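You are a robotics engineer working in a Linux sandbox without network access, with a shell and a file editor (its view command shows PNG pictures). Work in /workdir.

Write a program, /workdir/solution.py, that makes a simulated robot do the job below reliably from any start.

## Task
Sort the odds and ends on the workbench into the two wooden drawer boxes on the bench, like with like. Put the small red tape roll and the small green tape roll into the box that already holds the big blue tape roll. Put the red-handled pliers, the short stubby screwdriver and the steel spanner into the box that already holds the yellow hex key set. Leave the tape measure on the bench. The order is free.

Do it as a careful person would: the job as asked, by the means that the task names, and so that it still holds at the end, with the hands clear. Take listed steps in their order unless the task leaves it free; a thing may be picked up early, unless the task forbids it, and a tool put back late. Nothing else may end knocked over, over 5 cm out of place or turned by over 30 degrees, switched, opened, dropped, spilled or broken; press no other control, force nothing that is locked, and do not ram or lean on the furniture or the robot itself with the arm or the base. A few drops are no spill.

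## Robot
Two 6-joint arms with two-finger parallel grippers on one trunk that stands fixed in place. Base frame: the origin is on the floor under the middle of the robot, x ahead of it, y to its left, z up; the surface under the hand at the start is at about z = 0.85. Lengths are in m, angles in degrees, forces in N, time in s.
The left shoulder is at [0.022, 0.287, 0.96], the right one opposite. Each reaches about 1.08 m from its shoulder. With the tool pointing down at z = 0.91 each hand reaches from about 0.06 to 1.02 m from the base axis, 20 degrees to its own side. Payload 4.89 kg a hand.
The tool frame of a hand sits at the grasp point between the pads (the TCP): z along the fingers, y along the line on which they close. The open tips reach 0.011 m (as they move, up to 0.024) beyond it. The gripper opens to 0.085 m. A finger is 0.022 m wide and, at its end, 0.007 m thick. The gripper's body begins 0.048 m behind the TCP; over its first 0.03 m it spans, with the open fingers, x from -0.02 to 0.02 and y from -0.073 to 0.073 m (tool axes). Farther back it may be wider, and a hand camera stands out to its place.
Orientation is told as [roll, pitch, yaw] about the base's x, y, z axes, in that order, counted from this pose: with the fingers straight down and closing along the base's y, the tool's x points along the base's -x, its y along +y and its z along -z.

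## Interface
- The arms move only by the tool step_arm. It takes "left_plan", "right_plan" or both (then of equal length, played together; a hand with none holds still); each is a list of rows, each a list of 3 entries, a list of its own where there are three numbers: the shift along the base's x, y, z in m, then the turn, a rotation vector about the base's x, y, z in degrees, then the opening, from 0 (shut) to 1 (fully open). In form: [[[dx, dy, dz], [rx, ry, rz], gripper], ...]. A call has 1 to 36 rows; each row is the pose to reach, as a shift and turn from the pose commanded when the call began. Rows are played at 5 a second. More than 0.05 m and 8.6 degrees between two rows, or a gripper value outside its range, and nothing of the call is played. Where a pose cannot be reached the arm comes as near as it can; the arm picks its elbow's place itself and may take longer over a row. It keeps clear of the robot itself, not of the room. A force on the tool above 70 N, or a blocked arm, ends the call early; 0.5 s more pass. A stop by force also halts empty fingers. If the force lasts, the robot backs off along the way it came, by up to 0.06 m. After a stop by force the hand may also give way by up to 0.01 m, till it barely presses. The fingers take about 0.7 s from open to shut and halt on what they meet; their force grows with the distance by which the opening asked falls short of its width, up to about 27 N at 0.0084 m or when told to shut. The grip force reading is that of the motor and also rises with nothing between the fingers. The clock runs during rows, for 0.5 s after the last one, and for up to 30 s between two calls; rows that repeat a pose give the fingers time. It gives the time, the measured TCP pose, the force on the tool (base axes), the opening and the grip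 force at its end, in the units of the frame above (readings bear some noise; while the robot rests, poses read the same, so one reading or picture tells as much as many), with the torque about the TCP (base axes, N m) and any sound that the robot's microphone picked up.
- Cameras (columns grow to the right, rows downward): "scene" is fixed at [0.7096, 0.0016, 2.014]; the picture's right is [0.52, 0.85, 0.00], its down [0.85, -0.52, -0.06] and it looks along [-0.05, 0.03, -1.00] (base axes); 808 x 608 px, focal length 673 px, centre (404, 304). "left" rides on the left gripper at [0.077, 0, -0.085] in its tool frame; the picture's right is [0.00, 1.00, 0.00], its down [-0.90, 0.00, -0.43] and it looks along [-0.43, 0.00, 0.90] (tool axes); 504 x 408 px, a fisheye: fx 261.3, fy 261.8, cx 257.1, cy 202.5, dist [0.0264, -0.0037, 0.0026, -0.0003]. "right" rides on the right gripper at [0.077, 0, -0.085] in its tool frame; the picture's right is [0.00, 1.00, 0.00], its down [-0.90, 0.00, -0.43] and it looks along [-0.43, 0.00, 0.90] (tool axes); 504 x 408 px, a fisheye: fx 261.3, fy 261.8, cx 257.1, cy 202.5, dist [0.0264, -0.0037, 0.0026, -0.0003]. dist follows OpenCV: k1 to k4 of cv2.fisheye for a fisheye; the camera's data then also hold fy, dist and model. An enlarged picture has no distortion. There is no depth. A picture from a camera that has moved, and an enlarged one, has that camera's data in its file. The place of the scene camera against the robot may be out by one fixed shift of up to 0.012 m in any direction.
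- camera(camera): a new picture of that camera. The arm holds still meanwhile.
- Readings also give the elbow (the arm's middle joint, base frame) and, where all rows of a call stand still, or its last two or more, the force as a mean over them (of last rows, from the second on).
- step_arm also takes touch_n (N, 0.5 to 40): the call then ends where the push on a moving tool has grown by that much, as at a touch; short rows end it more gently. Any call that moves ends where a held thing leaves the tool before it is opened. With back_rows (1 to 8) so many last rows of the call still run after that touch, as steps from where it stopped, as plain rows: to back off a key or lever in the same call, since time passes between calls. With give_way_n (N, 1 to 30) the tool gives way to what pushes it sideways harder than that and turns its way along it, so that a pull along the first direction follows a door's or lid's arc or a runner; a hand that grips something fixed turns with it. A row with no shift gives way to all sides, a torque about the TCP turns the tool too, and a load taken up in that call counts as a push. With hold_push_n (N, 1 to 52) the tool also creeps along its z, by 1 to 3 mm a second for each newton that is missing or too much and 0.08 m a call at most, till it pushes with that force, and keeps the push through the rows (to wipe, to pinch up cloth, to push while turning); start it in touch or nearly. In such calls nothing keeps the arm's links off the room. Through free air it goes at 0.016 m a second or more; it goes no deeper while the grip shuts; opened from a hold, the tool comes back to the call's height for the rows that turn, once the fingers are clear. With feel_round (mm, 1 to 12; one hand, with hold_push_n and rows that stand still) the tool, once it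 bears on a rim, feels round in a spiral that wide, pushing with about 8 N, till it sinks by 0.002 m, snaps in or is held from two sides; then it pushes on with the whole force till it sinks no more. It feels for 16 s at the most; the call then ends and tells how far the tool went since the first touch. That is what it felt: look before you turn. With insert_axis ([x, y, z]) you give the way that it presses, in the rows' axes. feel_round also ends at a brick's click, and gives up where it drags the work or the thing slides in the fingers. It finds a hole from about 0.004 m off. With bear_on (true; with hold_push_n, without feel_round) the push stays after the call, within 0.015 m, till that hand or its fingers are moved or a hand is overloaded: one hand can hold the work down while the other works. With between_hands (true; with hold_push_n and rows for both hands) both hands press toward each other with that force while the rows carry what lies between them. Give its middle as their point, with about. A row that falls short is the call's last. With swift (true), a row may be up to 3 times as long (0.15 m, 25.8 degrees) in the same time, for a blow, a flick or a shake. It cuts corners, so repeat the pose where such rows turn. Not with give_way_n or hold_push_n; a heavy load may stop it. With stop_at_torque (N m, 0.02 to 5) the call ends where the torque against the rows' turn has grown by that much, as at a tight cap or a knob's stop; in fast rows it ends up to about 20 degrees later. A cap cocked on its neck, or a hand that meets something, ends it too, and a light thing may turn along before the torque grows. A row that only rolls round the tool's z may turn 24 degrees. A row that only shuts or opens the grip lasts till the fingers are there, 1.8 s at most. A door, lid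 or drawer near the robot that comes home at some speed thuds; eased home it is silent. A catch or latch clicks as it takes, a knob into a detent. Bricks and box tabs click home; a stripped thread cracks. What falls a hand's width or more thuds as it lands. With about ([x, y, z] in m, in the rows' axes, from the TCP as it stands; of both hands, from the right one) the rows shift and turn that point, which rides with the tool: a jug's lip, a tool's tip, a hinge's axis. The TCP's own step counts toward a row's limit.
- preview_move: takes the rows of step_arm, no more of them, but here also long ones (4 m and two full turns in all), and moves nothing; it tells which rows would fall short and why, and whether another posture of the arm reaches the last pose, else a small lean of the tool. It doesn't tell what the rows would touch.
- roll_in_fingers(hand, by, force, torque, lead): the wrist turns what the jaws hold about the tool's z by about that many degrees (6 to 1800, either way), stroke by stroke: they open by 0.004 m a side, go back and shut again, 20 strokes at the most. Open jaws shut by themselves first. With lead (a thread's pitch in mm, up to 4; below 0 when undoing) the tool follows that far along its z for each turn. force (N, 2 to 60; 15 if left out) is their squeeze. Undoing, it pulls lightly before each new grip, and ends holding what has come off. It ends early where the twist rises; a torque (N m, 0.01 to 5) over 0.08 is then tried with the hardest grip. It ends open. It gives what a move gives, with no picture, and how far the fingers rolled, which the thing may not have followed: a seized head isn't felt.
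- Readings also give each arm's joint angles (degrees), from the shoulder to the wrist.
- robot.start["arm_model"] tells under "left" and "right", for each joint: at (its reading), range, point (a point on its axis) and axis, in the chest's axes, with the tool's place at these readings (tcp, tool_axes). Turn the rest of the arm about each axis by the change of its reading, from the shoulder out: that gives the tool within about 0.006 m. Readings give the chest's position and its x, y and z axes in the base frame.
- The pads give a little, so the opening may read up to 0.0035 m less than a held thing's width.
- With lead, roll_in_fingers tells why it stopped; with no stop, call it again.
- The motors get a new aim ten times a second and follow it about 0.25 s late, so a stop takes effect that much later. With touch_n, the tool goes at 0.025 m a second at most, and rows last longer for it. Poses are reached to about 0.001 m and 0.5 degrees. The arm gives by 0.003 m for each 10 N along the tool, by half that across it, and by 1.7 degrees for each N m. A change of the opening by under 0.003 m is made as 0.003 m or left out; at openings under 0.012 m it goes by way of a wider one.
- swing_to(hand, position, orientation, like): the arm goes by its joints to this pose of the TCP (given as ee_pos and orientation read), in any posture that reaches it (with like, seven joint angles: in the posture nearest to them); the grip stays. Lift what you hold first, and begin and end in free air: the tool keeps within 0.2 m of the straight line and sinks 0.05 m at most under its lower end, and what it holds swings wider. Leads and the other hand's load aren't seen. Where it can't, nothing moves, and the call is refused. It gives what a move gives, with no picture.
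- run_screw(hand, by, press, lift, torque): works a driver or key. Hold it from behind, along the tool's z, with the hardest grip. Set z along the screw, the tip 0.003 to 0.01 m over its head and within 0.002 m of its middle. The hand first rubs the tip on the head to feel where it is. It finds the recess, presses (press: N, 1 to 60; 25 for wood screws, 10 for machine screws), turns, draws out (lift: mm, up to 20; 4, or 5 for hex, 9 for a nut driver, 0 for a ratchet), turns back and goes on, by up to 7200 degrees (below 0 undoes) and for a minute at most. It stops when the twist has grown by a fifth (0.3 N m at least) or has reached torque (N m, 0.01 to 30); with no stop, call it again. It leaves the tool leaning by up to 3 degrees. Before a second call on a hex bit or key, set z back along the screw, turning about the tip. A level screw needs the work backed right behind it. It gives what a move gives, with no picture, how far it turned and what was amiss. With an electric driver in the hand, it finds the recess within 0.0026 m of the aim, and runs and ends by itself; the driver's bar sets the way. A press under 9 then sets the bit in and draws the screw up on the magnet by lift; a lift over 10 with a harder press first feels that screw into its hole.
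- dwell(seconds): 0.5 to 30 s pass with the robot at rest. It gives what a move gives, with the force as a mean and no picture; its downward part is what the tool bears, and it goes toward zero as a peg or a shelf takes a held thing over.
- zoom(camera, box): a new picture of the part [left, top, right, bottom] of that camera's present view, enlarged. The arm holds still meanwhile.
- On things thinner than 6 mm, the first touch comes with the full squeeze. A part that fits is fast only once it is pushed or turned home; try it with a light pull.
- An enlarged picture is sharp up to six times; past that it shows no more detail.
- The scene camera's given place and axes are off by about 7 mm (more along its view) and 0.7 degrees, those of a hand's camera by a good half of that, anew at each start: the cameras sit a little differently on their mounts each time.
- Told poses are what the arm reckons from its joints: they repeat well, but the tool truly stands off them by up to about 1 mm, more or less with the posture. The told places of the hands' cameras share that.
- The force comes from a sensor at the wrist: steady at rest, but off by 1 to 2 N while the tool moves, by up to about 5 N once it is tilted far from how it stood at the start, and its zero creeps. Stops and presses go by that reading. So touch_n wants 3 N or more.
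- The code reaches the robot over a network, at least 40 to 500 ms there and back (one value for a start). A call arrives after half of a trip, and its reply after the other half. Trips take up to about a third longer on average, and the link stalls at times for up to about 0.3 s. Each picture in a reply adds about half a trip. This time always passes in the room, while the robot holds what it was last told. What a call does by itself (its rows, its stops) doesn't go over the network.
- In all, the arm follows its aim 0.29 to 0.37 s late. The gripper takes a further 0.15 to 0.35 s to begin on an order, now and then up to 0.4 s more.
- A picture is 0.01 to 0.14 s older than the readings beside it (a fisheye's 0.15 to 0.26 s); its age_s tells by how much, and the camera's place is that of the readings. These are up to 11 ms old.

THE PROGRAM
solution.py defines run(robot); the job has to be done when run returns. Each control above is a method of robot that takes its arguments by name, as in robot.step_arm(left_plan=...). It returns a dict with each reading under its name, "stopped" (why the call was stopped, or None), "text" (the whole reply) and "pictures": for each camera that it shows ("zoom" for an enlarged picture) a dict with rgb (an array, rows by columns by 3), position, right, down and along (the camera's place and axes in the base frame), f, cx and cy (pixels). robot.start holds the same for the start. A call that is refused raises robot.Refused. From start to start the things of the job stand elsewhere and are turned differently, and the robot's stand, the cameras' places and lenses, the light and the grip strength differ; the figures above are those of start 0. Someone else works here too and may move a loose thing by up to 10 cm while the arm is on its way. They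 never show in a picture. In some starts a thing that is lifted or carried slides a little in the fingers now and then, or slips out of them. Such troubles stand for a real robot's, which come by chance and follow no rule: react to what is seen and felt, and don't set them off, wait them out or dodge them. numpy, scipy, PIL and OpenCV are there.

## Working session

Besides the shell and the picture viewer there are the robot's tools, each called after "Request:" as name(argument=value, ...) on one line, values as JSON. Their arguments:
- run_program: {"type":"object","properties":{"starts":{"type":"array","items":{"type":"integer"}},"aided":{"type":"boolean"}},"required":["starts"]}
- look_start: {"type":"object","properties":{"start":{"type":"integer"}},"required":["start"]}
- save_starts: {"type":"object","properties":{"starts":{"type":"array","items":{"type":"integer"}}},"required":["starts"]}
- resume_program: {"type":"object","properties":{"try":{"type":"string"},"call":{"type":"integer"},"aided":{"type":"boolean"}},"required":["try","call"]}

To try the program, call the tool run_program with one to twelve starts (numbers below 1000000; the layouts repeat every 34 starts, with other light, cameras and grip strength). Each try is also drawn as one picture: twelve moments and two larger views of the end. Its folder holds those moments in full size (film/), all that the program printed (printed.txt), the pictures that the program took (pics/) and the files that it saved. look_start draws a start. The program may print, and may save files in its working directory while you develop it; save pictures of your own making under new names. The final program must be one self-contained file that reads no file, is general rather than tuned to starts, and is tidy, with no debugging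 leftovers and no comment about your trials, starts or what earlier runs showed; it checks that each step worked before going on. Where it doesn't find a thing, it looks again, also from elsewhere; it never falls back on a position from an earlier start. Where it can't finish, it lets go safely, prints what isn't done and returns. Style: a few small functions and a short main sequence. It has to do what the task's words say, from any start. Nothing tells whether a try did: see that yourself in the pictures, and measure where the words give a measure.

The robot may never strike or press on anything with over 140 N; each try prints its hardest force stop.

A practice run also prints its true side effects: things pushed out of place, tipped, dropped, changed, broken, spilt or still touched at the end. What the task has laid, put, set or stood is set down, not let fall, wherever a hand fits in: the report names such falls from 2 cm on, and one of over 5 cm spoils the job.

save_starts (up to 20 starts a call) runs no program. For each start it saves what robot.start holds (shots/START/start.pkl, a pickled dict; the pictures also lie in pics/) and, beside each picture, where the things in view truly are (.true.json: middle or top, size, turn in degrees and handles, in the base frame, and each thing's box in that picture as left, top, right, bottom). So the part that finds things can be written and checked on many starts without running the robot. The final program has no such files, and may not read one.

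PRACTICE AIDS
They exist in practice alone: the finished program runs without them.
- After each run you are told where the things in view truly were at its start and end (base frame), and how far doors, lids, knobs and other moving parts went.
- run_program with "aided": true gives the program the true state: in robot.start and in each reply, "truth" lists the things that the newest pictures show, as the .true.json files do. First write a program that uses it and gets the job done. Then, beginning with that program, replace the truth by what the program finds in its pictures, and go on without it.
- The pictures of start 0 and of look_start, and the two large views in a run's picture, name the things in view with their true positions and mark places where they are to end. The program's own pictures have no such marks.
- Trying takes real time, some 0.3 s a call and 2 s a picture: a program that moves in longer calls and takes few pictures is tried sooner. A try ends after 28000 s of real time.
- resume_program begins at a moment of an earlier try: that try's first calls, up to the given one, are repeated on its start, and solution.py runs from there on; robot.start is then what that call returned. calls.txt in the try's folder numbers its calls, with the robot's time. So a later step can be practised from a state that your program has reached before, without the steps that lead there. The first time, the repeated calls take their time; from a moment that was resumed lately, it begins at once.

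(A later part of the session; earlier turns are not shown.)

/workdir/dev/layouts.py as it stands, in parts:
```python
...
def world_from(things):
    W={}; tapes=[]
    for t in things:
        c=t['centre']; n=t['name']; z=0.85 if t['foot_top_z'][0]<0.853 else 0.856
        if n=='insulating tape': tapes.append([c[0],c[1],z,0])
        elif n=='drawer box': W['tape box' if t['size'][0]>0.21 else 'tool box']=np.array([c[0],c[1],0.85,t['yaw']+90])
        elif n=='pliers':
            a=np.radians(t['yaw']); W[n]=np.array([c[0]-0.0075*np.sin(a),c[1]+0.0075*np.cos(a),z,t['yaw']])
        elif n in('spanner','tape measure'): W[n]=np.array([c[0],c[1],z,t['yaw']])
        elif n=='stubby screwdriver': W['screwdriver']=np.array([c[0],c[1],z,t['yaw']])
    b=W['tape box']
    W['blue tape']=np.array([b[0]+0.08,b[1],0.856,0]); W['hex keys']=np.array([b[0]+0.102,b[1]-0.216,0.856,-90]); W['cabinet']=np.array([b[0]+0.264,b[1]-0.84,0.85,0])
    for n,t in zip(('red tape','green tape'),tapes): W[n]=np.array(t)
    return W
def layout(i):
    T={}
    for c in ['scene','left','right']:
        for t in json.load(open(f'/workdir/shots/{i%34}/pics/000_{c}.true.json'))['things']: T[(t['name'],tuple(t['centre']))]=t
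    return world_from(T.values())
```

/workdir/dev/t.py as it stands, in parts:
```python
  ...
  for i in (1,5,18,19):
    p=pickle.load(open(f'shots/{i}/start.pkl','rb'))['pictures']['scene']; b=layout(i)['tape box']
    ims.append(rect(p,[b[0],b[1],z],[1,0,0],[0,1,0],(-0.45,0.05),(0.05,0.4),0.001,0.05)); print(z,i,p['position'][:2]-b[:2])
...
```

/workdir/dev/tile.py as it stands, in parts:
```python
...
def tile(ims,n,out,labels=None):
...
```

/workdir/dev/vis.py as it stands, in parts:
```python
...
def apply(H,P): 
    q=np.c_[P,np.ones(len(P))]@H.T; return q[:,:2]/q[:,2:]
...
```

View /workdir/dev/a.png

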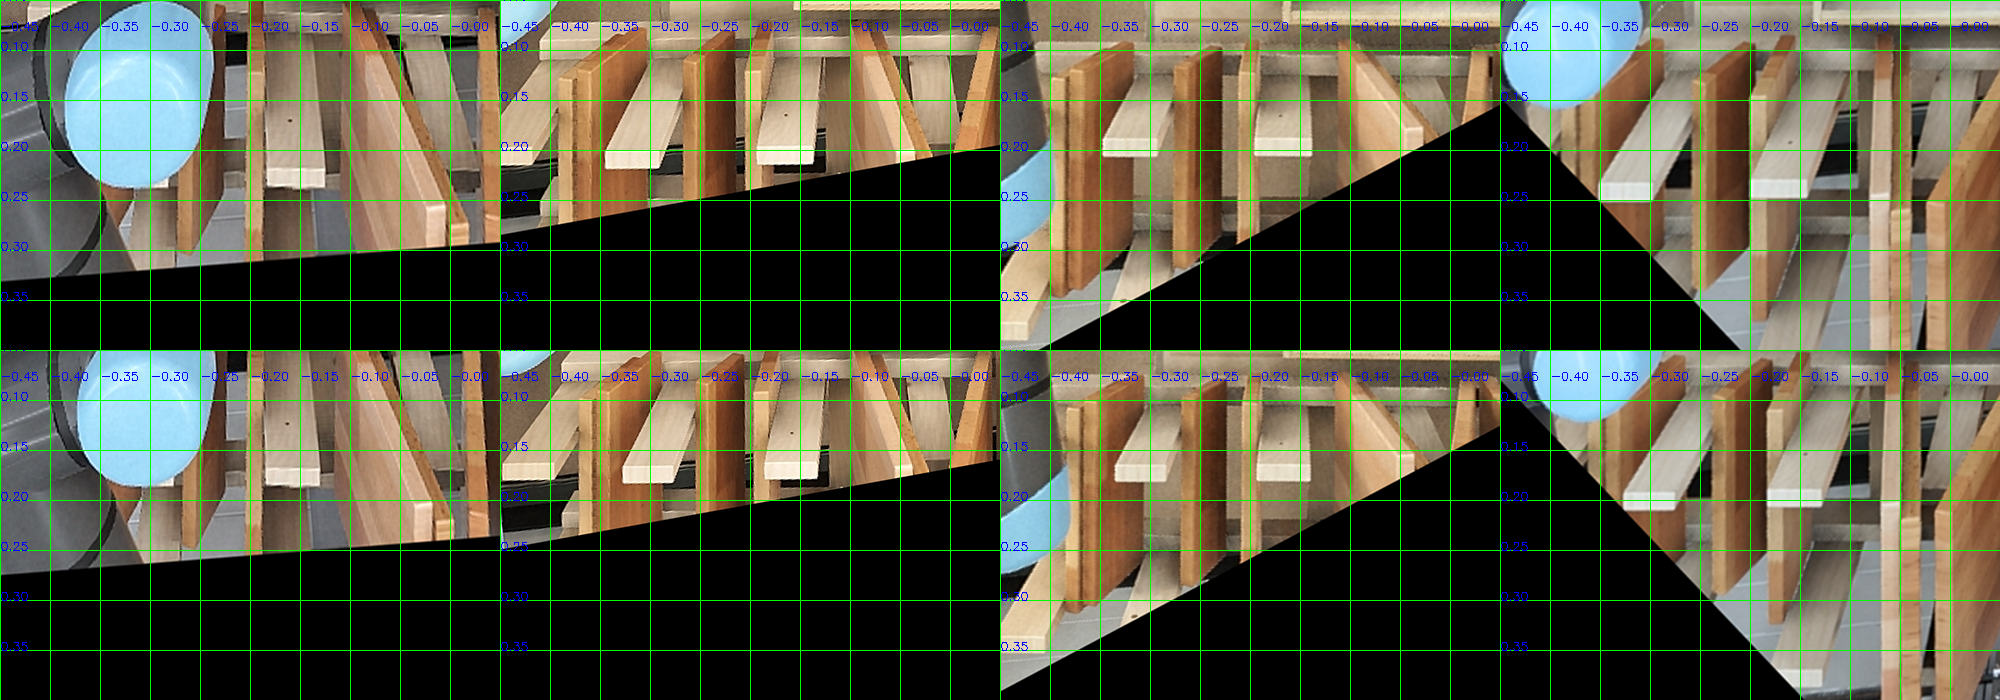

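```bash
cd /workdir; cat > dev/motion.py <<'E'
import itertools
from collections import namedtuple

import cv2
import numpy as np
from scipy.optimize import least_squares
from scipy.spatial.transform import Rotation

BENCH, FLOOR, RIM, CARRY = 0.85, 0.856, 0.93, 0.995
OPEN = 0.085
BLOCKED = 100
SHOULDER = {"left": (0.06, 0.42, 0.96), "right": (0.06, -0.42, 0.96)}
PARK = {"left": (0.40, 0.36, 1.25, 0, 0, 0), "right": (0.40, -0.52, 1.2, 0, 0, 0)}
SURVEY = {
    "right": [(.54, -.5, 1.1, 0, 0, 0), (.54, -.3, 1.1, 0, 0, 0), (.54, -.1, 1.1, 0, 0, 0),
              (.68, -.06, 1.1, 0, -8, 0), (.68, -.22, 1.1, 0, -8, 0), (.66, -.28, 1.1, 0, 0, -80),
              (.68, -.38, 1.1, 0, -8, 0), (.66, -.4, 1.1, 0, 0, 80), (.68, -.54, 1.1, 0, -8, 0)],
    "left": [(.52, .28, 1.15, 0, 0, 0), (.66, .28, 1.2, 0, -8, 0), (.66, .08, 1.2, 0, -8, 0),
             (.68, -.06, 1.1, 0, -8, 0), (.62, -.05, 1.1, 0, 0, -80), (.54, -.1, 1.1, 0, 0, 0),
             (.54, .08, 1.1, 0, 0, 0)]}


def walls(length, width):
    return [(i * (length - 12) / 2, j * (width - 12) / 2, 6 if i else length / 2, 6 if j else width / 2, 0, 80)
            for i, j in ((1, 0), (-1, 0), (0, 1), (0, -1))]


# x, y, half length, half width, rounding, height
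SOLID = {"red tape": [(0, 0, 0, 0, 31, 19)], "green tape": [(0, 0, 0, 0, 31, 19)],
         "pliers": [(-33, 0, 46, 20, 7, 16), (54, 0, 27, 6, 6, 13)],
         "screwdriver": [(-23, 0, 11, 0, 17, 33), (25, 0, 19, 0, 3, 33)],
         "spanner": [(-10, 0, 56, 3, 4, 8), (-77, 0, 0, 0, 10, 9), (73, 0, 0, 0, 15, 8)],
         "tape measure": [(2, 0, 31, 16, 5, 67)], "blue tape": [(0, 0, 0, 0, 56, 25)],
         "hex keys": [(0, 0, 53, 19, 0, 28)], "tape box": walls(324, 218), "tool box": walls(324, 204),
         "cabinet": [(0, 0, 167, 360, 0, 660)]}
Job = namedtuple("Job", "box slot along width raised roll pitches lean")
JOBS = {"pliers": Job("tool box", (-.035, -.003), (-.02, 0), .046, .002, 10, (0, 10, -10, 22, -22), (12, 5)),
        "spanner": Job("tool box", (-.035, .055), (-.04, .04), .012, .001, 14, (0, 8, -8, 18, -18), (20, 5)),
        "screwdriver": Job("tool box", (-.035, -.06), (-.034, -.012), .033, .006, 25, (0, 12, -12, 25, -25), (32, 12)),
        "red tape": Job("tape box", (-.052, -.047), (0, 0), .062, .002, 8, (0, 15, -15, 25, -25, 34, -34), (12, 14)),
        "green tape": Job("tape box", (-.052, .033), (0, 0), .062, .002, 8, (0, 15, -15, 25, -25, 34, -34), (12, 14))}


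def turn(pose):
    return Rotation.from_euler("xyz", np.asarray(pose, float)[..., 3:], degrees=True)


def spin(xy, yaw):
    c, s = np.cos(np.radians(yaw)), np.sin(np.radians(yaw))
    xy = np.asarray(xy)
    return np.stack([c * xy[..., 0] - s * xy[..., 1], s * xy[..., 0] + c * xy[..., 1]], -1)


def wrap(angle, period=360):
    return (angle + period / 2) % period - period / 2


def tip_reach(width):
    return np.sqrt(0.057 ** 2 - (width / 2 - 0.0063) ** 2) - 0.033


def hand_balls(width):
    y, z = width / 2, -tip_reach(width)
    elbow, knuckle = np.array([.008, y + .018, z + .052, .012]), np.array([.008, .056, .063 + .3 * width, .012])
    finger = np.array([(.007, y + .004, z + .004, .004), (.005, y + .006, z + .016, .007), (.005, y + .006, z + .032, .007),
                       elbow, (elbow + knuckle) / 2, knuckle])
    body = [(0, -.022, .075, .025), (0, .022, .075, .025), (.042, 0, .1, .022), (-.08, 0, .1, .023),
            (0, 0, .125, .042), (0, 0, .17, .044), (0, 0, .23, .05), (0, 0, .28, .05)]
    return np.vstack([finger * (i, j, 1, 1) for i in (1, -1) for j in (1, -1)] + [body])


def load_balls(world, name, grasp):
    x, y, z, yaw = world[name]
    balls = []
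    for cx, cy, length, width, rounding, height in np.array(SOLID[name]) / 1000:
        radius = min(rounding, height / 2)
        if length == 0:
            rim = spin([rounding - radius, 0], np.arange(0, 360, 45))
        else:
            rim = np.array([(a, b) for a in np.linspace(-length, length, 4) for b in {-width, width}])
        points = np.c_[spin(rim + (cx, cy), yaw) + (x, y), np.full(len(rim), z + height / 2)]
        balls.append(np.c_[turn(grasp).inv().apply(points - grasp[:3]), np.full(len(rim), radius)])
    return np.vstack(balls)


def wrist(side, poses):
    up = turn(poses).apply([0, 0, 1])
    centre = poses[:, :3] + 0.242 * up - SHOULDER[side]
    sign = 1 if side == "left" else -1
    heading = np.arctan2(centre[:, 1], centre[:, 0]) + sign * np.arcsin(0.134 / np.hypot(*centre[:, :2].T).clip(0.2))
    across = np.c_[-np.sin(heading), np.cos(heading), 0 * heading]
    ahead = np.cross(across, up)
    inner = centre - 0.1 * ahead / np.linalg.norm(ahead, axis=1, keepdims=True)
    slack = np.minimum(0.812 - np.linalg.norm(inner + sign * 0.134 * across, axis=1), (165 - abs(poses[:, 5] - np.degrees(heading))) / 1000)
    return np.stack([inner + sign * out * across for out in (0, 0.075, 0.146)], 1) + SHOULDER[side], slack


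def blocks(world, skip):
    """rows x, y, yaw, half length, half width, rounding, top, hard"""
    rows = [(*spin(part[:2], yaw) + (x, y), yaw, *part[2:5], z + part[5], name not in JOBS)
            for name, (x, y, z, yaw) in world.items() if name != skip for part in np.array(SOLID[name]) / 1000]
    edge = max(world[name][1] for name in world if name.endswith("box")) + 0.128
    return np.array(rows + [(1, edge + .5, 0, .65, .5, 0, 1.18, 1)])


def gaps(side, poses, balls, obstacles):
    joints, slack = wrist(side, poses)
    at = np.concatenate([poses[:, None, :3] + balls[:, :3] @ turn(poses).as_matrix().transpose(0, 2, 1), joints], 1)
    x, y, z = np.ascontiguousarray(at.transpose(2, 1, 0), "f4")
    radius = np.r_[balls[:, 3], .052, .045, .047].astype("f4")[:, None]
    out = []
    for cx, cy, yaw, length, width, rounding, top, _ in obstacles.astype("f4"):
        c, s = np.cos(np.radians(yaw)), np.sin(np.radians(yaw))
        a, b = abs(c * (x - cx) + s * (y - cy)) - length, abs(c * (y - cy) - s * (x - cx)) - width
        out.append((corner(corner(a, b) - rounding, z - top) - radius).min(0))
    return np.array(out).T, slack


def corner(a, b):
    return np.sqrt(a.clip(0) ** 2 + b.clip(0) ** 2) + np.maximum(a, b).clip(None, 0)


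def risk(side, paths, balls, obstacles):
    gap, slack = gaps(side, paths.reshape(-1, 6), balls, obstacles)
    gap, slack = gap.reshape(*paths.shape[:2], -1).min(1), slack.reshape(paths.shape[:2]).min(1)
    hard = obstacles[:, 7] > 0
    least = np.minimum(gap[:, hard].min(1) - 0.004, slack)
    return (((1 - gap / np.where(hard, 0.02, 0.012)).clip(0) ** 2) @ np.where(hard, 6, 1.5) + (1 - slack / 0.01).clip(0, 1) ** 2
            + (least < 0) * (BLOCKED - 1000 * least))


def search(cost, low, high):
    rng = np.random.default_rng(0)
    low, high = np.array(low, float), np.array(high, float)
    tries = rng.uniform(low, high, (600 * len(low), len(low)))
    for spread in (.15, .1, .06, .04, .02, .01):
        best = tries[np.argsort(cost(tries))[:30]]
        tries = np.r_[best, best.repeat(12, 0) + rng.normal(0, spread, (360, len(low))) * (high - low)].clip(low, high)
    costs = cost(tries)
    return tries[costs.argmin()], costs.min()


def approach(poses, steps=(0, .2, .5, 1)):
    poses = np.atleast_2d(poses)
    up = turn(poses).apply([0, 0, 1])
    lift = np.c_[up * ((CARRY - poses[:, 2]) / up[:, 2])[:, None], 0 * up]
    return poses[:, None] + np.array(steps)[:, None] * lift[:, None]


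def pick_width(name):
    return min(JOBS[name].width + 0.02, OPEN)


def plan_pick(side, world, name, pitch):
    job, (x, y, z, yaw) = JOBS[name], world[name]
    width, height = pick_width(name), SOLID[name][0][5] / 1000
    balls, obstacles = hand_balls(width), blocks(world, name)

    def poses(p):
        along, roll, heading = p.T
        if not name.endswith("tape"):
            heading = wrap(yaw + 180 * np.round((heading - yaw) / 180))
        pose = np.c_[np.zeros((len(p), 3)), roll, 0 * roll + pitch, heading]
        axes = turn(pose).as_matrix()
        pose[:, 2] = z + tip_reach(width) * axes[:, 2, 2] + abs(axes[:, 2, :2]) @ (.011, width / 2 + .007)
        rise = (pose[:, 2] - z - height / 2) / axes[:, 2, 2]
        pose[:, :2] = (x, y) + spin(np.c_[along, 0 * along], yaw) + axes[:, :2, 2] * rise[:, None]
        return pose

    def cost(p):
        pose = poses(p)
        return (risk(side, approach(pose), balls, obstacles) + abs(p[:, 1]) / job.roll + abs(pitch) / max(job.pitches)
                + 0.5 * (pose[:, 5] / 180) ** 2 + ((p[:, 0] - np.mean(job.along)) / 0.03) ** 2)
    best, price = search(cost, (job.along[0], -job.roll, -180), (job.along[1], job.roll, 180))
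    return poses(best[None])[0], price


def plan_place(side, world, name, grasp, in_box=True):
    job, load = JOBS[name], load_balls(world, name, grasp)
    balls, obstacles = np.r_[load, hand_balls(job.width + 0.009)], blocks(world, name)
    if in_box:
        x, y, _, yaw = world[job.box]
        half, slot, floor = np.array((0.12, 0.075)), job.slot, FLOOR
    else:
        x, y, yaw, half, slot, floor = 0.6, -0.1, 0, np.array((0.08, 0.15)), (0, 0), BENCH
    middle = turn(grasp).inv().apply(world[name][:3] - grasp[:3])

    def poses(p):
        pose = np.c_[np.zeros((len(p), 3)), grasp[3:5] + p[:, 2:4], p[:, 4]]
        axes = turn(pose).as_matrix()
        pose[:, :2] = (x, y) + spin(p[:, :2], yaw) - (axes @ middle)[:, :2]
        pose[:, 2] = floor - (axes[:, 2] @ balls[:, :3].T - balls[:, 3]).min(1)
        return pose

    def cost(p):
        return (risk(side, approach(poses(p)), balls, obstacles) + ((p[:, 2:4] / job.lean) ** 2).sum(1)
                + (((p[:, :2] - slot) / (0.05, 0.015)) ** 2).sum(1) + 0.3 * (p[:, 4] / 180) ** 2)
    limit = np.r_[half, job.lean, 170]
    best, price = search(cost, -limit, limit)
    return poses(best[None])[0], price


def landing(world, name, grasp, place, floor):
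    mid = place[:3] + (turn(place) * turn(grasp).inv()).apply(world[name][:3] - grasp[:3])
    return np.array([mid[0], mid[1], floor, wrap(world[name][3] + place[5] - grasp[5])])


def plan(world, name):
    best = BLOCKED, None
    for pitch, side in itertools.product(JOBS[name].pitches, SHOULDER):
        grasp, price = plan_pick(side, world, name, pitch)
        for in_box, detour in ((True, 0), (False, 8)):
            if price + detour < best[0]:
                total = price + detour + plan_place(side, world, name, grasp, in_box)[1]
                best = min(best, (total, (side, grasp, in_box)), key=lambda option: option[0])
    return best[1]


def route(side, world, name, start, goal, balls):
    obstacles, options = blocks(world, name), []
    for x in (1.1, .8, .76, .72, .68, .62, .56):
        stops = np.array([start, start, goal, goal], float)
        stops[1:3, 0] = stops[1:3, 0].clip(None, x)
        path = np.concatenate([np.linspace(a, b, 15) for a, b in zip(stops, stops[1:])])
        cost = risk(side, path[None], balls, obstacles)[0] + risk(side, path[None, 18:27], balls + (0, 0, 0, .02), obstacles)[0].clip(None, 3)
        options.append((cost + np.linalg.norm(np.diff(stops[:, :3], axis=0), axis=1).sum(), stops[1:]))
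    return min(options, key=lambda option: option[0])
E
cat > dev/simplan.py <<'E'
import sys,time; sys.path.insert(0,'dev'); from motion import *; from layouts import layout
np.set_printoptions(precision=3,suppress=True,linewidth=200)
for i in map(int,sys.argv[1:]):
    W=layout(i); print('---',i,W['tool box'][:2])
    for name in JOBS:
        for k in range(3):
            t=time.time(); p=plan(W,name)
            if not p: print(name,'NO PLAN'); break
            side,g,inb=p; pl,c2=plan_place(side,W,name,g,inb)
            balls=np.r_[load_balls(W,name,g),hand_balls(JOBS[name].width)]
            c3,st=route(side,W,name,approach(g)[0,-1],approach(pl)[0,-1],balls)
            ob=blocks(W,name); g1=gaps(side,approach(g)[0],hand_balls(pick_width(name)),ob)[0].min(0); g2=gaps(side,approach(pl)[0],np.r_[load_balls(W,name,g),hand_balls(JOBS[name].width+.009)],ob)[0].min(0); h=ob[:,7]>0
            W[name]=landing(W,name,g,pl,FLOOR if inb else BENCH)
            print(f'{name[:8]:8} {side[0]} {"box" if inb else "RELAY"} {g[3:].round().astype(int)} gap {g1[h].min()*1e3:.0f}/{g1[~h].min()*1e3:.0f} place {c2:.1f} {pl[3:].round().astype(int)} {((W[name]-W[JOBS[name].box])[:2]*1e3).round().astype(int)} gap {g2[h].min()*1e3:.0f}/{g2[~h].min()*1e3:.0f} route {c3:.1f} {time.time()-t:.0f}s')
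            if inb: break
E
(python3 dev/simplan.py 0 2 9 > dev/o1.txt &  python3 dev/simplan.py 12 13 17 > dev/o2.txt; wait; cat dev/o1.txt dev/o2.txt)
```

```text
--- 0 [0.783 0.128]
pliers   l box [  0   0 -59] gap 92/69 place 0.0 [0 0 0] [-35  -4] gap 24/224 route 0.4 4s
spanner  r box [ 14   0 -72] gap 15/40 place 0.8 [26  0  0] [-46  57] gap 17/8 route 0.5 6s
screwdri r box [  0 -12   9] gap 27/100 place 3.7 [-26 -15   1] [-68 -58] gap 11/2 route 0.8 6s
red tape l box [ 0 15 -2] gap 86/148 place 1.2 [ -5  10 -96] [-55 -41] gap 15/81 route 0.4 11s
green ta l box [ 0 25 64] gap 53/147 place 0.3 [ -1  29 -96] [-51  34] gap 19/10 route 0.6 10s
--- 2 [0.733 0.128]
pliers   l box [  0   0 -75] gap 51/112 place 0.0 [ 0  0 10] [-35  -3] gap 25/74 route 0.5 5s
spanner  r box [  0   0 -10] gap 91/50 place 2.9 [20  1  1] [-43  55] gap 11/4 route 0.3 8s
screwdri r box [-12 -25 -86] gap 14/188 place 5.1 [-29 -24   1] [ 10 -56] gap 9/-2 route 0.8 5s
red tape r box [ 0 15 -2] gap 43/49 place 1.0 [   8   11 -100] [-47 -42] gap 16/83 route 0.4 10s
green ta r box [  0  25 140] gap 20/62 place 0.2 [   3   28 -102] [-52  32] gap 19/12 route 111.6 9s
--- 9 [0.833 0.078]
pliers   r box [ 0  0 61] gap 55/91 place 0.1 [  3   0 -24] [-35  -3] gap 26/108 route 0.5 4s
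spanner  r box [   6    8 -102] gap 19/22 place 3.3 [26  7  2] [-43  58] gap 16/-2 route 0.6 6s
screwdri l box [-19   0  21] gap 20/116 place 1.8 [-29   0 -21] [-83 -58] gap 16/5 route 0.6 8s
red tape l box [  0  15 -77] gap 40/80 place 1.5 [ -9  12 -95] [-49 -40] gap 15/82 route 0.4 11s
green ta l box [   0   34 -144] gap 32/62 place 0.2 [  3  32 -71] [-60  34] gap 20/11 route 0.4 10s
--- 12 [0.783 0.128]
pliers   r box [  0   0 -42] gap 55/89 place 0.1 [  3   0 -27] [-39  -2] gap 20/87 route 0.5 4s
spanner  r box [  0   0 -78] gap 34/104 place 3.3 [20  4 -9] [-23  54] gap 14/2 route 0.5 8s
screwdri l box [ 0  0 53] gap 70/243 place 2.3 [ 23   3 150] [-81 -55] gap 17/8 route 0.5 7s
red tape l box [ 0  0 -1] gap 24/93 place 1.7 [  -6   10 -100] [-49 -38] gap 16/80 route 0.2 10s
green ta l box [   0   34 -179] gap 10/81 place 0.2 [  1  33 -66] [-54  36] gap 19/10 route 0.4 6s
--- 13 [0.733 0.028]
pliers   r box [  0   0 -36] gap 52/102 place 0.0 [ 0  0 10] [-35  -3] gap 22/128 route 0.5 3s
spanner  r box [  5   0 -90] gap 18/9 place 1.7 [25  2  1] [-44  57] gap 16/6 route 0.5 8s
screwdri l box [-14   0  40] gap 68/142 place 1.7 [-27   1  22] [  3 -57] gap 15/5 route 0.6 8s
red tape r box [ 0  0 -2] gap 62/126 place 0.1 [  2   0 -83] [-52 -46] gap 19/75 route 0.3 5s
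green ta r box [  0 -15 -27] gap 20/73 place 0.0 [  0 -14  54] [-52  34] gap 20/19 route 0.4 4s
--- 17 [0.833 0.078]
pliers   r box [  0   0 -81] gap 46/167 place 0.2 [  3  -1 -29] [-41  -4] gap 20/144 route 0.5 3s
spanner  r box [  4   0 -60] gap 18/82 place 3.0 [-16  -1 168] [-21  50] gap 13/5 route 0.6 5s
screwdri l box [   0   12 -179] gap 89/50 place 2.0 [-30  11 -16] [-76 -53] gap 17/10 route 0.6 6s
red tape l box [  0  15 -77] gap 20/78 place 1.5 [ -8  12 -99] [-54 -39] gap 15/79 route 0.4 9s
green ta l box [ 0 34 99] gap 27/98 place 0.2 [  1  33 -68] [-54  35] gap 18/10 route 0.6 9s
```

```bash
cd /workdir; python3 - <<'E'
s=open('dev/motion.py').read()
a=s.index('def route(')
s=s[:a]+'''def route(side, world, name, start, goal, balls):
    hub = np.array([0.58, 0.25 * SHOULDER[side][1]])
    shares = np.array(list(itertools.product((0, .2, .4, .7, 1), repeat=2)))
    stops = np.tile(np.array([start, start, goal, goal], float), (len(shares), 1, 1))
    stops[:, 1:3, :2] += shares[..., None] * (hub - stops[:, 1:3, :2])
    paths = np.concatenate(np.linspace(stops[:, :-1], stops[:, 1:], 15, axis=2).swapaxes(0, 1), 1)
    obstacles = blocks(world, name)
    cost = (risk(side, paths, balls, obstacles) + risk(side, paths[:, 18:27], balls + (0, 0, 0, .02), obstacles).clip(None, 3)
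            + np.linalg.norm(np.diff(stops[..., :3], axis=1), axis=2).sum(1))
    return cost.min(), stops[cost.argmin(), 1:]
'''
s=s.replace("""+ (((p[:, :2] - slot) / (0.05, 0.015)) ** 2).sum(1) + 0.3 * (p[:, 4] / 180) ** 2)""","""+ (((p[:, :2] - slot) / (0.05, 0.015)) ** 2).sum(1) + 0.3 * (p[:, 4] / 180) ** 2
                + (in_box and job.box == "tool box") * (wrap(p[:, 4] - yaw, 180) / 15) ** 2)""")
open('dev/motion.py','w').write(s)
E
cat > dev/arm.py <<'E'


class Arm:
    def __init__(self, robot, side):
        self.robot, self.side, self.opening = robot, side, OPEN
        self.read(robot.start)

    def read(self, reply):
        self.pose = np.r_[reply[self.side + "_ee_pos"], reply[self.side + "_orientation"]]
        self.width = reply[self.side + "_width"]
        self.reply = reply

    def play(self, path, **options):
        turns = (turn(path) * turn(self.pose).inv()).as_rotvec(degrees=True)
        rows = [[list(p[:3] - self.pose[:3]), list(t), self.opening / OPEN] for p, t in zip(path, turns)]
        reply = self.robot.step_arm(**{self.side + "_plan": rows}, **options)
        self.read(reply)
        log(self.side, 'play', len(rows), options, 'at', self.pose.round(4), 'err', (self.pose - path[-1]).round(4), 'w', self.width, 'F', reply[self.side + '_ft_force'], 'M', reply[self.side + '_moment'], 't', reply['time'], reply['stopped'], [k for k in reply if 'sound' in k or 'hear' in k or 'microphone' in k])
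        return reply["stopped"]

    def move(self, *stops, pace=0.04, **options):
        path, last = [], self.pose
        for stop in np.array(stops, float):
            rows = np.ceil(max(np.linalg.norm(stop[:3] - last[:3]) / pace, abs(stop[3:] - last[3:]).sum() / 7.5))
            path += list(np.linspace(last, stop, int(rows) + 1)[1:])
            last = stop
        path += [last] * (1 if options else 2)
        for first in range(0, len(path), 22):
            stopped = self.play(np.array(path[first:first + 22]), **options)
            if stopped:
                return stopped

    def grip(self, opening):
        self.opening = min(opening, OPEN)
        self.play(np.array([self.pose] * 3))
E
cat > dev/aided.py <<'E'

import pickle
np.set_printoptions(precision=4, suppress=True, linewidth=250)
LOG = open('log.txt', 'w')
def log(*a): print(*a, file=LOG, flush=True)
SHOTS = []
def look(arm, tag):
    r = arm.robot.zoom(camera=arm.side, box=[132, 50, 382, 300]); p = r['pictures']['zoom']
    p.update(hand=arm.side, pose=arm.pose.copy(), tag=tag, truth=r['truth'], width=arm.width); SHOTS.append(p)
    return r['truth']

def update(world, things):
    for t in things:
        c = t['centre']; n = t['name']; z = 0.85 if t['foot_top_z'][0] < 0.853 else 0.856
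        new = np.array([c[0], c[1], z, t['yaw']])
        if n == 'insulating tape':
            known = [k for k in ('red tape', 'green tape') if k in world]
            near = [k for k in known if np.hypot(*(world[k][:2] - c[:2])) < 0.02]
            if near: n = near[0]
            elif len(known) < 2: n = ('red tape', 'green tape')[len(known)]
            else: n = min(known, key=lambda k: np.hypot(*(world[k][:2] - c[:2])) - (0.3 if k == CUR[0] else 0))
        elif n == 'drawer box':
            n = 'tape box' if t['size'][0] > 0.21 else 'tool box'; new[2:] = 0.85, t['yaw'] + 90
        elif n == 'pliers': new[:2] += spin([0, 0.0075], t['yaw'])
        elif n == 'stubby screwdriver': n = 'screwdriver'
        elif n not in ('spanner', 'tape measure'): continue
        if n in world and np.hypot(*(world[n][:2] - new[:2])) > 0.003: log('   MOVED', n, world[n], new, t['tilt'], t['foot_top_z'])
        world[n] = new
    b = world.get('tape box')
    if b is not None:
        world['blue tape'] = np.array([b[0] + 0.08, b[1], 0.856, 0]); world['hex keys'] = np.array([b[0] + 0.102, b[1] - 0.216, 0.856, -90]); world['cabinet'] = np.array([b[0] + 0.264, b[1] - 0.84, 0.85, 0])
CUR = [None]
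def tr(things, name):
    key = {'screwdriver': 'stubby screwdriver', 'red tape': 'insulating tape', 'green tape': 'insulating tape'}.get(name, name)
    return [(t['centre'], t['yaw'], t['tilt'], t['foot_top_z']) for t in things if t['name'] == key]

def survey(arms, world):
    for side, other in (('right', 'left'), ('left', 'right')):
        arms[other].move(PARK[other])
        for pose in SURVEY[side]:
            arms[side].move(pose); update(world, look(arms[side], 'survey'))

def travel(arm, world, name, goal, load=np.zeros((0, 4))):
    price, stops = route(arm.side, world, name, arm.pose, goal, np.r_[load, hand_balls(arm.width)])
    log('route', price)
    return arm.move(*stops, pace=0.03 if len(load) else 0.04)

def transfer(arms, world, name):
    job = JOBS[name]; CUR[0] = name
    for _ in range(3):
        side, grasp, in_box = plan(world, name); arm = arms[side]; other = 'left' if side == 'right' else 'right'
        log('=====', name, side, grasp, in_box)
        if abs(arms[other].pose - PARK[other]).max() > 1: travel(arms[other], world, None, PARK[other])
        hover = approach(grasp)[0, -1]
        travel(arm, world, None, hover)
        old = world[name]; update(world, look(arm, 'hover ' + name))
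        if np.hypot(*(old - world[name])[:2]) < 0.003: break
    arm.grip(pick_width(name))
    up = turn(grasp).apply([0, 0, 1]); up = np.r_[up / up[2], 0, 0, 0]
    st = arm.move(grasp + 0.008 * up, pace=0.02, touch_n=5)
    log('   truth low', tr(look(arm, 'low ' + name), name))
    st = st or arm.move(grasp - 0.006 * up, pace=0.001, touch_n=3.5)
    log('touch at', arm.pose - grasp, st)
    arm.move(grasp + up * (job.raised + tip_reach(job.width) - tip_reach(pick_width(name))))
    arm.grip(0); grasp = arm.pose.copy(); held = arm.width
    log('   truth gripped', tr(look(arm, 'gripped ' + name), name), 'width', held)
    load = load_balls(world, name, grasp)
    place, price = plan_place(side, world, name, grasp, in_box)
    log('place', place, price)
    st = arm.move(hover, pace=0.015) or travel(arm, world, name, approach(place)[0, -1], load)
    log('   truth carried', tr(look(arm, 'carried ' + name), name), 'expected', landing(world, name, grasp, arm.pose, 0), 'width', arm.width)
    if st or arm.width < 0.005:
        log('LOST', name, arm.reply['text']); arm.grip(OPEN); arm.move(np.r_[arm.pose[:2], max(CARRY, arm.pose[2]), arm.pose[3:]]); look(arm, 'lost ' + name)
        travel(arm, world, None, PARK[side]); survey(arms, world); return False
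    up = turn(place).apply([0, 0, 1]); up = np.r_[up / up[2], 0, 0, 0]
    st = arm.move(place + 0.012 * up, pace=0.02, touch_n=5) or arm.move(place - 0.012 * up, pace=0.002, touch_n=4)
    log('touch at', arm.pose - place, st)
    log('   truth down', tr(look(arm, 'down ' + name), name))
    arm.grip(held + 0.009)
    world[name] = landing(world, name, grasp, arm.pose, FLOOR if in_box else BENCH)
    arm.move(approach(place)[0, -1], pace=0.015); arm.grip(OPEN)
    T = look(arm, 'placed ' + name); log('   truth placed', tr(T, name), world[name]); update(world, T)
    return in_box

def run(robot):
    arms = {s: Arm(robot, s) for s in SHOULDER}; world = {}
    update(world, robot.start['truth'])
    try:
        survey(arms, world)
        for name in JOBS:
            for _ in range(3):
                if transfer(arms, world, name): break
        for side in arms: travel(arms[side], world, None, PARK[side])
        for side, pose in (('right', (.64, .05, 1.1, 0, -8, 0)), ('left', SURVEY['left'][1]), ('left', SURVEY['left'][2])):
            arms[side].move(pose); look(arms[side], 'end'); arms[side].move(PARK[side])
    finally:
        pickle.dump(SHOTS, open('views.pkl', 'wb'))
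E
cat dev/motion.py dev/arm.py dev/aided.py > solution.py
```

```text
(no output)
```

Request:
run_program(starts=[0], aided=true)

```text
start 0: the program crashed; ended at 430 s after 220 calls; force stops 0; side effects: stubby screwdriver is still touched; picture: runs/006_start0/film.png
truly, at the start (base frame, m): insulating tape middle [0.513, -0.092, 0.859], turned -43.0 degrees; drawer box middle [0.781, 0.344, 0.89], turned -90.0 degrees; insulating tape middle [0.7, -0.232, 0.859], turned -82.0 degrees; pliers middle [0.549, -0.237, 0.858], turned 121.0 degrees; drawer box middle [0.783, 0.128, 0.89], turned -89.0 degrees; stubby screwdriver middle [0.809, -0.393, 0.866], turned 9.0 degrees; spanner middle [0.825, -0.256, 0.854], turned -72.0 degrees; tape measure middle [0.69, -0.34, 0.883], turned -90.0 degrees; hex key set middle [0.883, 0.128, 0.87], turned -90.0 degrees
truly, at the end (base frame, m): insulating tape middle [0.513, -0.092, 0.859], turned -43.0 degrees; drawer box middle [0.781, 0.344, 0.89], turned -90.0 degrees; insulating tape middle [0.7, -0.232, 0.859], turned -82.0 degrees; pliers middle [0.75, 0.132, 0.864], turned -180.0 degrees; drawer box middle [0.783, 0.128, 0.89], turned -89.0 degrees; stubby screwdriver middle [0.708, -0.064, 0.982], turned 0.0 degrees; spanner middle [0.834, -0.254, 0.854], turned -77.0 degrees; tape measure middle [0.69, -0.34, 0.883], turned -90.0 degrees; hex key set middle [0.883, 0.128, 0.87], turned -90.0 degrees
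Traceback (most recent call last):
  File "solution.py", line 356, in run
    if transfer(arms, world, name): break
       ~~~~~~~~^^^^^^^^^^^^^^^^^^^
  File "solution.py", line 340, in transfer
    st = arm.move(place + 0.012 * up, pace=0.02, touch_n=5) or arm.move(place - 0.012 * up, pace=0.002, touch_n=4)
                                                               ~~~~~~~~^^^^^^^^^^^^^^^^^^^^^^^^^^^^^^^^^^^^^^^^^^^
  File "solution.py", line 258, in move
    stopped = self.play(np.array(path[first:first + 22]), **options)
  File "solution.py", line 245, in play
    reply = self.robot.step_arm(**{self.side + "_plan": rows}, **options)
Refused: row 1 steps farther than a row can; nothing moved
```

```bash
cd /workdir; D=$(ls -d runs/* | tail -1); sed -n '/=====/,$p' $D/log.txt | cut -c1-260 | head -64
```

```text
===== pliers left [  0.5477  -0.2495   0.8674   0.       0.     -59.    ] True
route 0.3462571592701766
left play 11 {} at [  0.5474  -0.2494   0.9949  -0.3      0.3    -59.1   ] err [-0.0003  0.0001 -0.0001 -0.3     0.3    -0.1   ] w 0.0852 F [-0.1, 0.2, -0.2] M [-0.04, 0.02, 0.0] t 63.0 None []
left play 3 {} at [  0.5474  -0.2493   0.9949  -0.3      0.3    -59.5   ] err [ 0.      0.0001  0.      0.      0.     -0.4   ] w 0.0664 F [0.0, 0.2, -0.5] M [-0.03, 0.04, 0.0] t 65.2 None []
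left play 7 {'touch_n': 5} at [  0.5482  -0.2492   0.876    0.1     -0.4    -58.6   ] err [ 0.0005  0.0003  0.0006  0.1    -0.4     0.4   ] w 0.0664 F [0.3, 0.9, -0.6] M [-0.12, 0.03, 0.01] t 71.1 None []
   truth low [([0.549, -0.237, 0.858], 121.0, 1, [0.848, 0.867])]
left play 16 {'touch_n': 3.5} at [  0.5482  -0.2499   0.8673  -0.1      0.1    -59.1   ] err [ 0.0005 -0.0004  0.0059 -0.1     0.1    -0.1   ] w 0.0664 F [0.1, 0.3, 0.9] M [0.01, 0.02, -0.01] t 74.4 stopped in row 11 (left hand): the force on the tool changed 
touch at [ 0.0005 -0.0004 -0.0001 -0.1     0.1    -0.1   ] stopped in row 11 (left hand): the force on the tool changed by as much as was asked; the commanded pose now lies on the row's line, as far along as the tool got
left play 3 {} at [  0.5473  -0.2496   0.8732  -0.2      0.1    -59.1   ] err [-0.0004 -0.0001 -0.0003 -0.2     0.1    -0.1   ] w 0.0664 F [0.2, 0.1, 0.0] M [-0.03, 0.05, -0.02] t 75.9 None []
left play 3 {} at [  0.5476  -0.2494   0.8735   0.1      0.2    -59.1   ] err [0.0003 0.0002 0.0003 0.3    0.1    0.    ] w 0.0524 F [-0.1, 0.6, -0.4] M [-0.1, 0.04, 0.0] t 78.4 None []
   truth gripped [([0.549, -0.238, 0.858], 120.0, 1, [0.848, 0.867])] width 0.0524
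place [0.7601 0.1247 0.8792 1.3473 0.1829 0.7105] 0.015220419656044332
left play 11 {} at [  0.5476  -0.2492   0.9946   0.2      0.2    -59.1   ] err [-0.0001  0.0003 -0.0004  0.2     0.2    -0.1   ] w 0.0524 F [0.2, 0.8, -2.6] M [-0.09, 0.05, -0.02] t 82.4 None []
route 0.4278881960952365
left play 17 {} at [ 0.7607  0.1217  0.9954  1.2    -0.3     0.7   ] err [ 0.0002 -0.0002  0.0004 -0.1473 -0.4829 -0.0105] w 0.0524 F [0.2, 0.2, -2.8] M [-0.04, 0.05, -0.01] t 86.7 None []
   truth carried [([0.751, 0.129, 0.98], -180.0, 1, [0.971, 0.988])] expected [   0.751     0.1221    0.     -179.2   ] width 0.0524
left play 7 {'touch_n': 5} at [0.7598 0.1236 0.8913 1.5    0.1    0.7   ] err [-0.0004 -0.0008  0.0001  0.1527 -0.0829 -0.0105] w 0.0524 F [0.0, 0.1, -2.2] M [-0.01, 0.02, -0.02] t 92.3 None []
left play 14 {'touch_n': 4} at [0.7597 0.1246 0.88   1.5    0.1    0.7   ] err [-0.0004 -0.0003  0.0128  0.1527 -0.0829 -0.0105] w 0.0524 F [0.2, 0.2, -2.2] M [-0.04, 0.03, 0.0] t 94.8 stopped in row 9 (left hand): the force on the tool changed by as much as w
touch at [-0.0004 -0.0001  0.0008  0.1527 -0.0829 -0.0105] stopped in row 9 (left hand): the force on the tool changed by as much as was asked; the commanded pose now lies on the row's line, as far along as the tool got
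   truth down [([0.75, 0.132, 0.865], -180.0, 2, [0.855, 0.874])]
left play 3 {} at [0.7599 0.1246 0.8801 1.1    0.4    0.7   ] err [ 0.0002  0.      0.0001 -0.4     0.3     0.    ] w 0.0612 F [0.4, 0.2, -0.5] M [-0.02, 0.07, 0.01] t 97.0 None []
left play 10 {} at [0.7607 0.1217 0.9944 1.5    0.1    0.7   ] err [ 0.0002 -0.0002 -0.0006  0.1527 -0.0829 -0.0105] w 0.0612 F [0.2, 0.5, -0.6] M [-0.08, 0.04, -0.03] t 99.9 None []
left play 3 {} at [0.7607 0.1218 0.9944 1.5    0.1    0.7   ] err [0.     0.0001 0.     0.     0.     0.    ] w 0.0852 F [0.0, 0.7, -0.3] M [-0.11, 0.02, -0.04] t 101.8 None []
   truth placed [([0.75, 0.132, 0.864], -180.0, 1, [0.854, 0.873])] [   0.7499    0.125     0.856  -179.2   ]
===== spanner right [  0.8132  -0.2392   0.878   14.       0.     -72.    ] True
route 0.5021703794530299
left play 15 {} at [0.4002 0.3605 1.2502 0.1    0.     0.2   ] err [0.0002 0.0005 0.0002 0.1    0.     0.2   ] w 0.0852 F [-0.1, -0.1, -0.7] M [0.02, 0.0, -0.02] t 111.1 None []
route 0.5136937254340345
right play 15 {} at [  0.7854  -0.248    0.9952  14.       0.     -72.1   ] err [-0.0001  0.0002  0.0002  0.      0.     -0.1   ] w 0.0852 F [-0.2, 0.4, 0.1] M [-0.08, -0.05, 0.01] t 115.0 None []
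right play 3 {} at [  0.7854  -0.2483   0.9954  14.       0.     -72.1   ] err [ 0.     -0.0003  0.0002  0.      0.      0.    ] w 0.032 F [-0.4, 0.4, 0.3] M [-0.07, -0.07, 0.02] t 118.0 None []
right play 7 {'touch_n': 5} at [  0.811   -0.2397   0.8856  14.       0.     -72.1   ] err [-0.0004  0.0002 -0.0004  0.      0.     -0.1   ] w 0.032 F [-1.0, 0.2, 0.1] M [-0.04, -0.16, 0.03] t 123.6 None []
   truth low [([0.825, -0.256, 0.854], -72.0, 1, [0.848, 0.859])]
right play 16 {'touch_n': 3.5} at [  0.8139  -0.2387   0.8776  14.       0.     -72.1   ] err [-0.0008  0.0001  0.0056  0.      0.     -0.1   ] w 0.032 F [-0.5, 0.4, 0.6] M [-0.03, -0.05, 0.02] t 127.4 stopped in row 14 (right hand): the force on the tool chan
touch at [ 0.0007  0.0005 -0.0004  0.      0.     -0.1   ] stopped in row 14 (right hand): the force on the tool changed by as much as was asked; the commanded pose now lies on the row's line, as far along as the tool got
right play 3 {} at [  0.8133  -0.2396   0.8797  14.       0.     -71.6   ] err [ 0.0005 -0.0002 -0.0002  0.      0.      0.4   ] w 0.032 F [-0.4, 0.1, -0.2] M [-0.01, -0.1, 0.04] t 128.9 None []
right play 3 {} at [  0.8133  -0.2396   0.8797  14.       0.     -71.6   ] err [0. 0. 0. 0. 0. 0.] w 0.0 F [-0.1, 0.4, -0.5] M [-0.06, -0.05, 0.04] t 130.8 None []
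   truth gripped [([0.828, -0.255, 0.854], -74.0, 1, [0.848, 0.859])] width 0.0
place [ 0.7194  0.1732  0.8895 25.2095  2.0256 -0.5074] 0.8112964973854788
right play 10 {} at [  0.7851  -0.2485   0.9948  14.1      0.     -72.1   ] err [-0.0004 -0.0003 -0.0002  0.1     0.     -0.1   ] w 0.0 F [-0.4, 0.5, -0.7] M [-0.06, -0.09, 0.02] t 134.7 None []
route 0.41270263926103284
right play 18 {} at [ 0.7222  0.1234  0.9948 25.2     2.1    -0.4   ] err [-0.0004 -0.0001 -0.0002 -0.0095  0.0744  0.1074] w 0.0 F [0.4, 0.6, -0.3] M [-0.07, 0.01, 0.07] t 139.2 None []
   truth carried [([0.828, -0.255, 0.854], -74.0, 1, [0.848, 0.859])] expected [ 0.7405  0.1349  0.     -0.8   ] width 0.0
LOST spanner time: 139.2
left_ee_pos: [0.4001, 0.3605, 1.2504]
left_orientation: [0.2, 0.0, 0.2]
left_ft_force: [0.3, 0.9, -0.4]
left_mean force: [0.23, 0.42, -0.3]
left_moment: [-0.12, 0.06, -0.01]
left_width: 0.0852
left_grasp_force: 0.1
left_joint angles: [-12.8, -20.7, 0.0, 90.6, 70.0, 90.1, -12.6]
left_elbow: [-0.085, 0.3801, 1.3581]
right_ee_pos: [0.7222, 0.1234, 0.9948]
right_orientation: [25.2, 2.1, -0.4]
right_ft_force: [0.4, 0.6, -0.3]
right_mean force: [0.54, 1.07, -0.12]
right_moment: [-0.07, 0.01, 0.07]
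right_width: 0.0
right_grasp_force: 21.2
right_joint angles: [23.7, 45.6, 0.0, 53.1, 107.8, 66.3, 26.5]
right_elbow: [0.335, -0.2919, 1.2569]
right joints allow a turn about the tool's z of: [140.0, -200.0]
chest position: [-0.0001, 0.0003, 0.96]
chest axes: [[1.0, 0.0, 0.0], [0.0, 1.0, 0.0], [0.0, 0.0, 1.0]]
```

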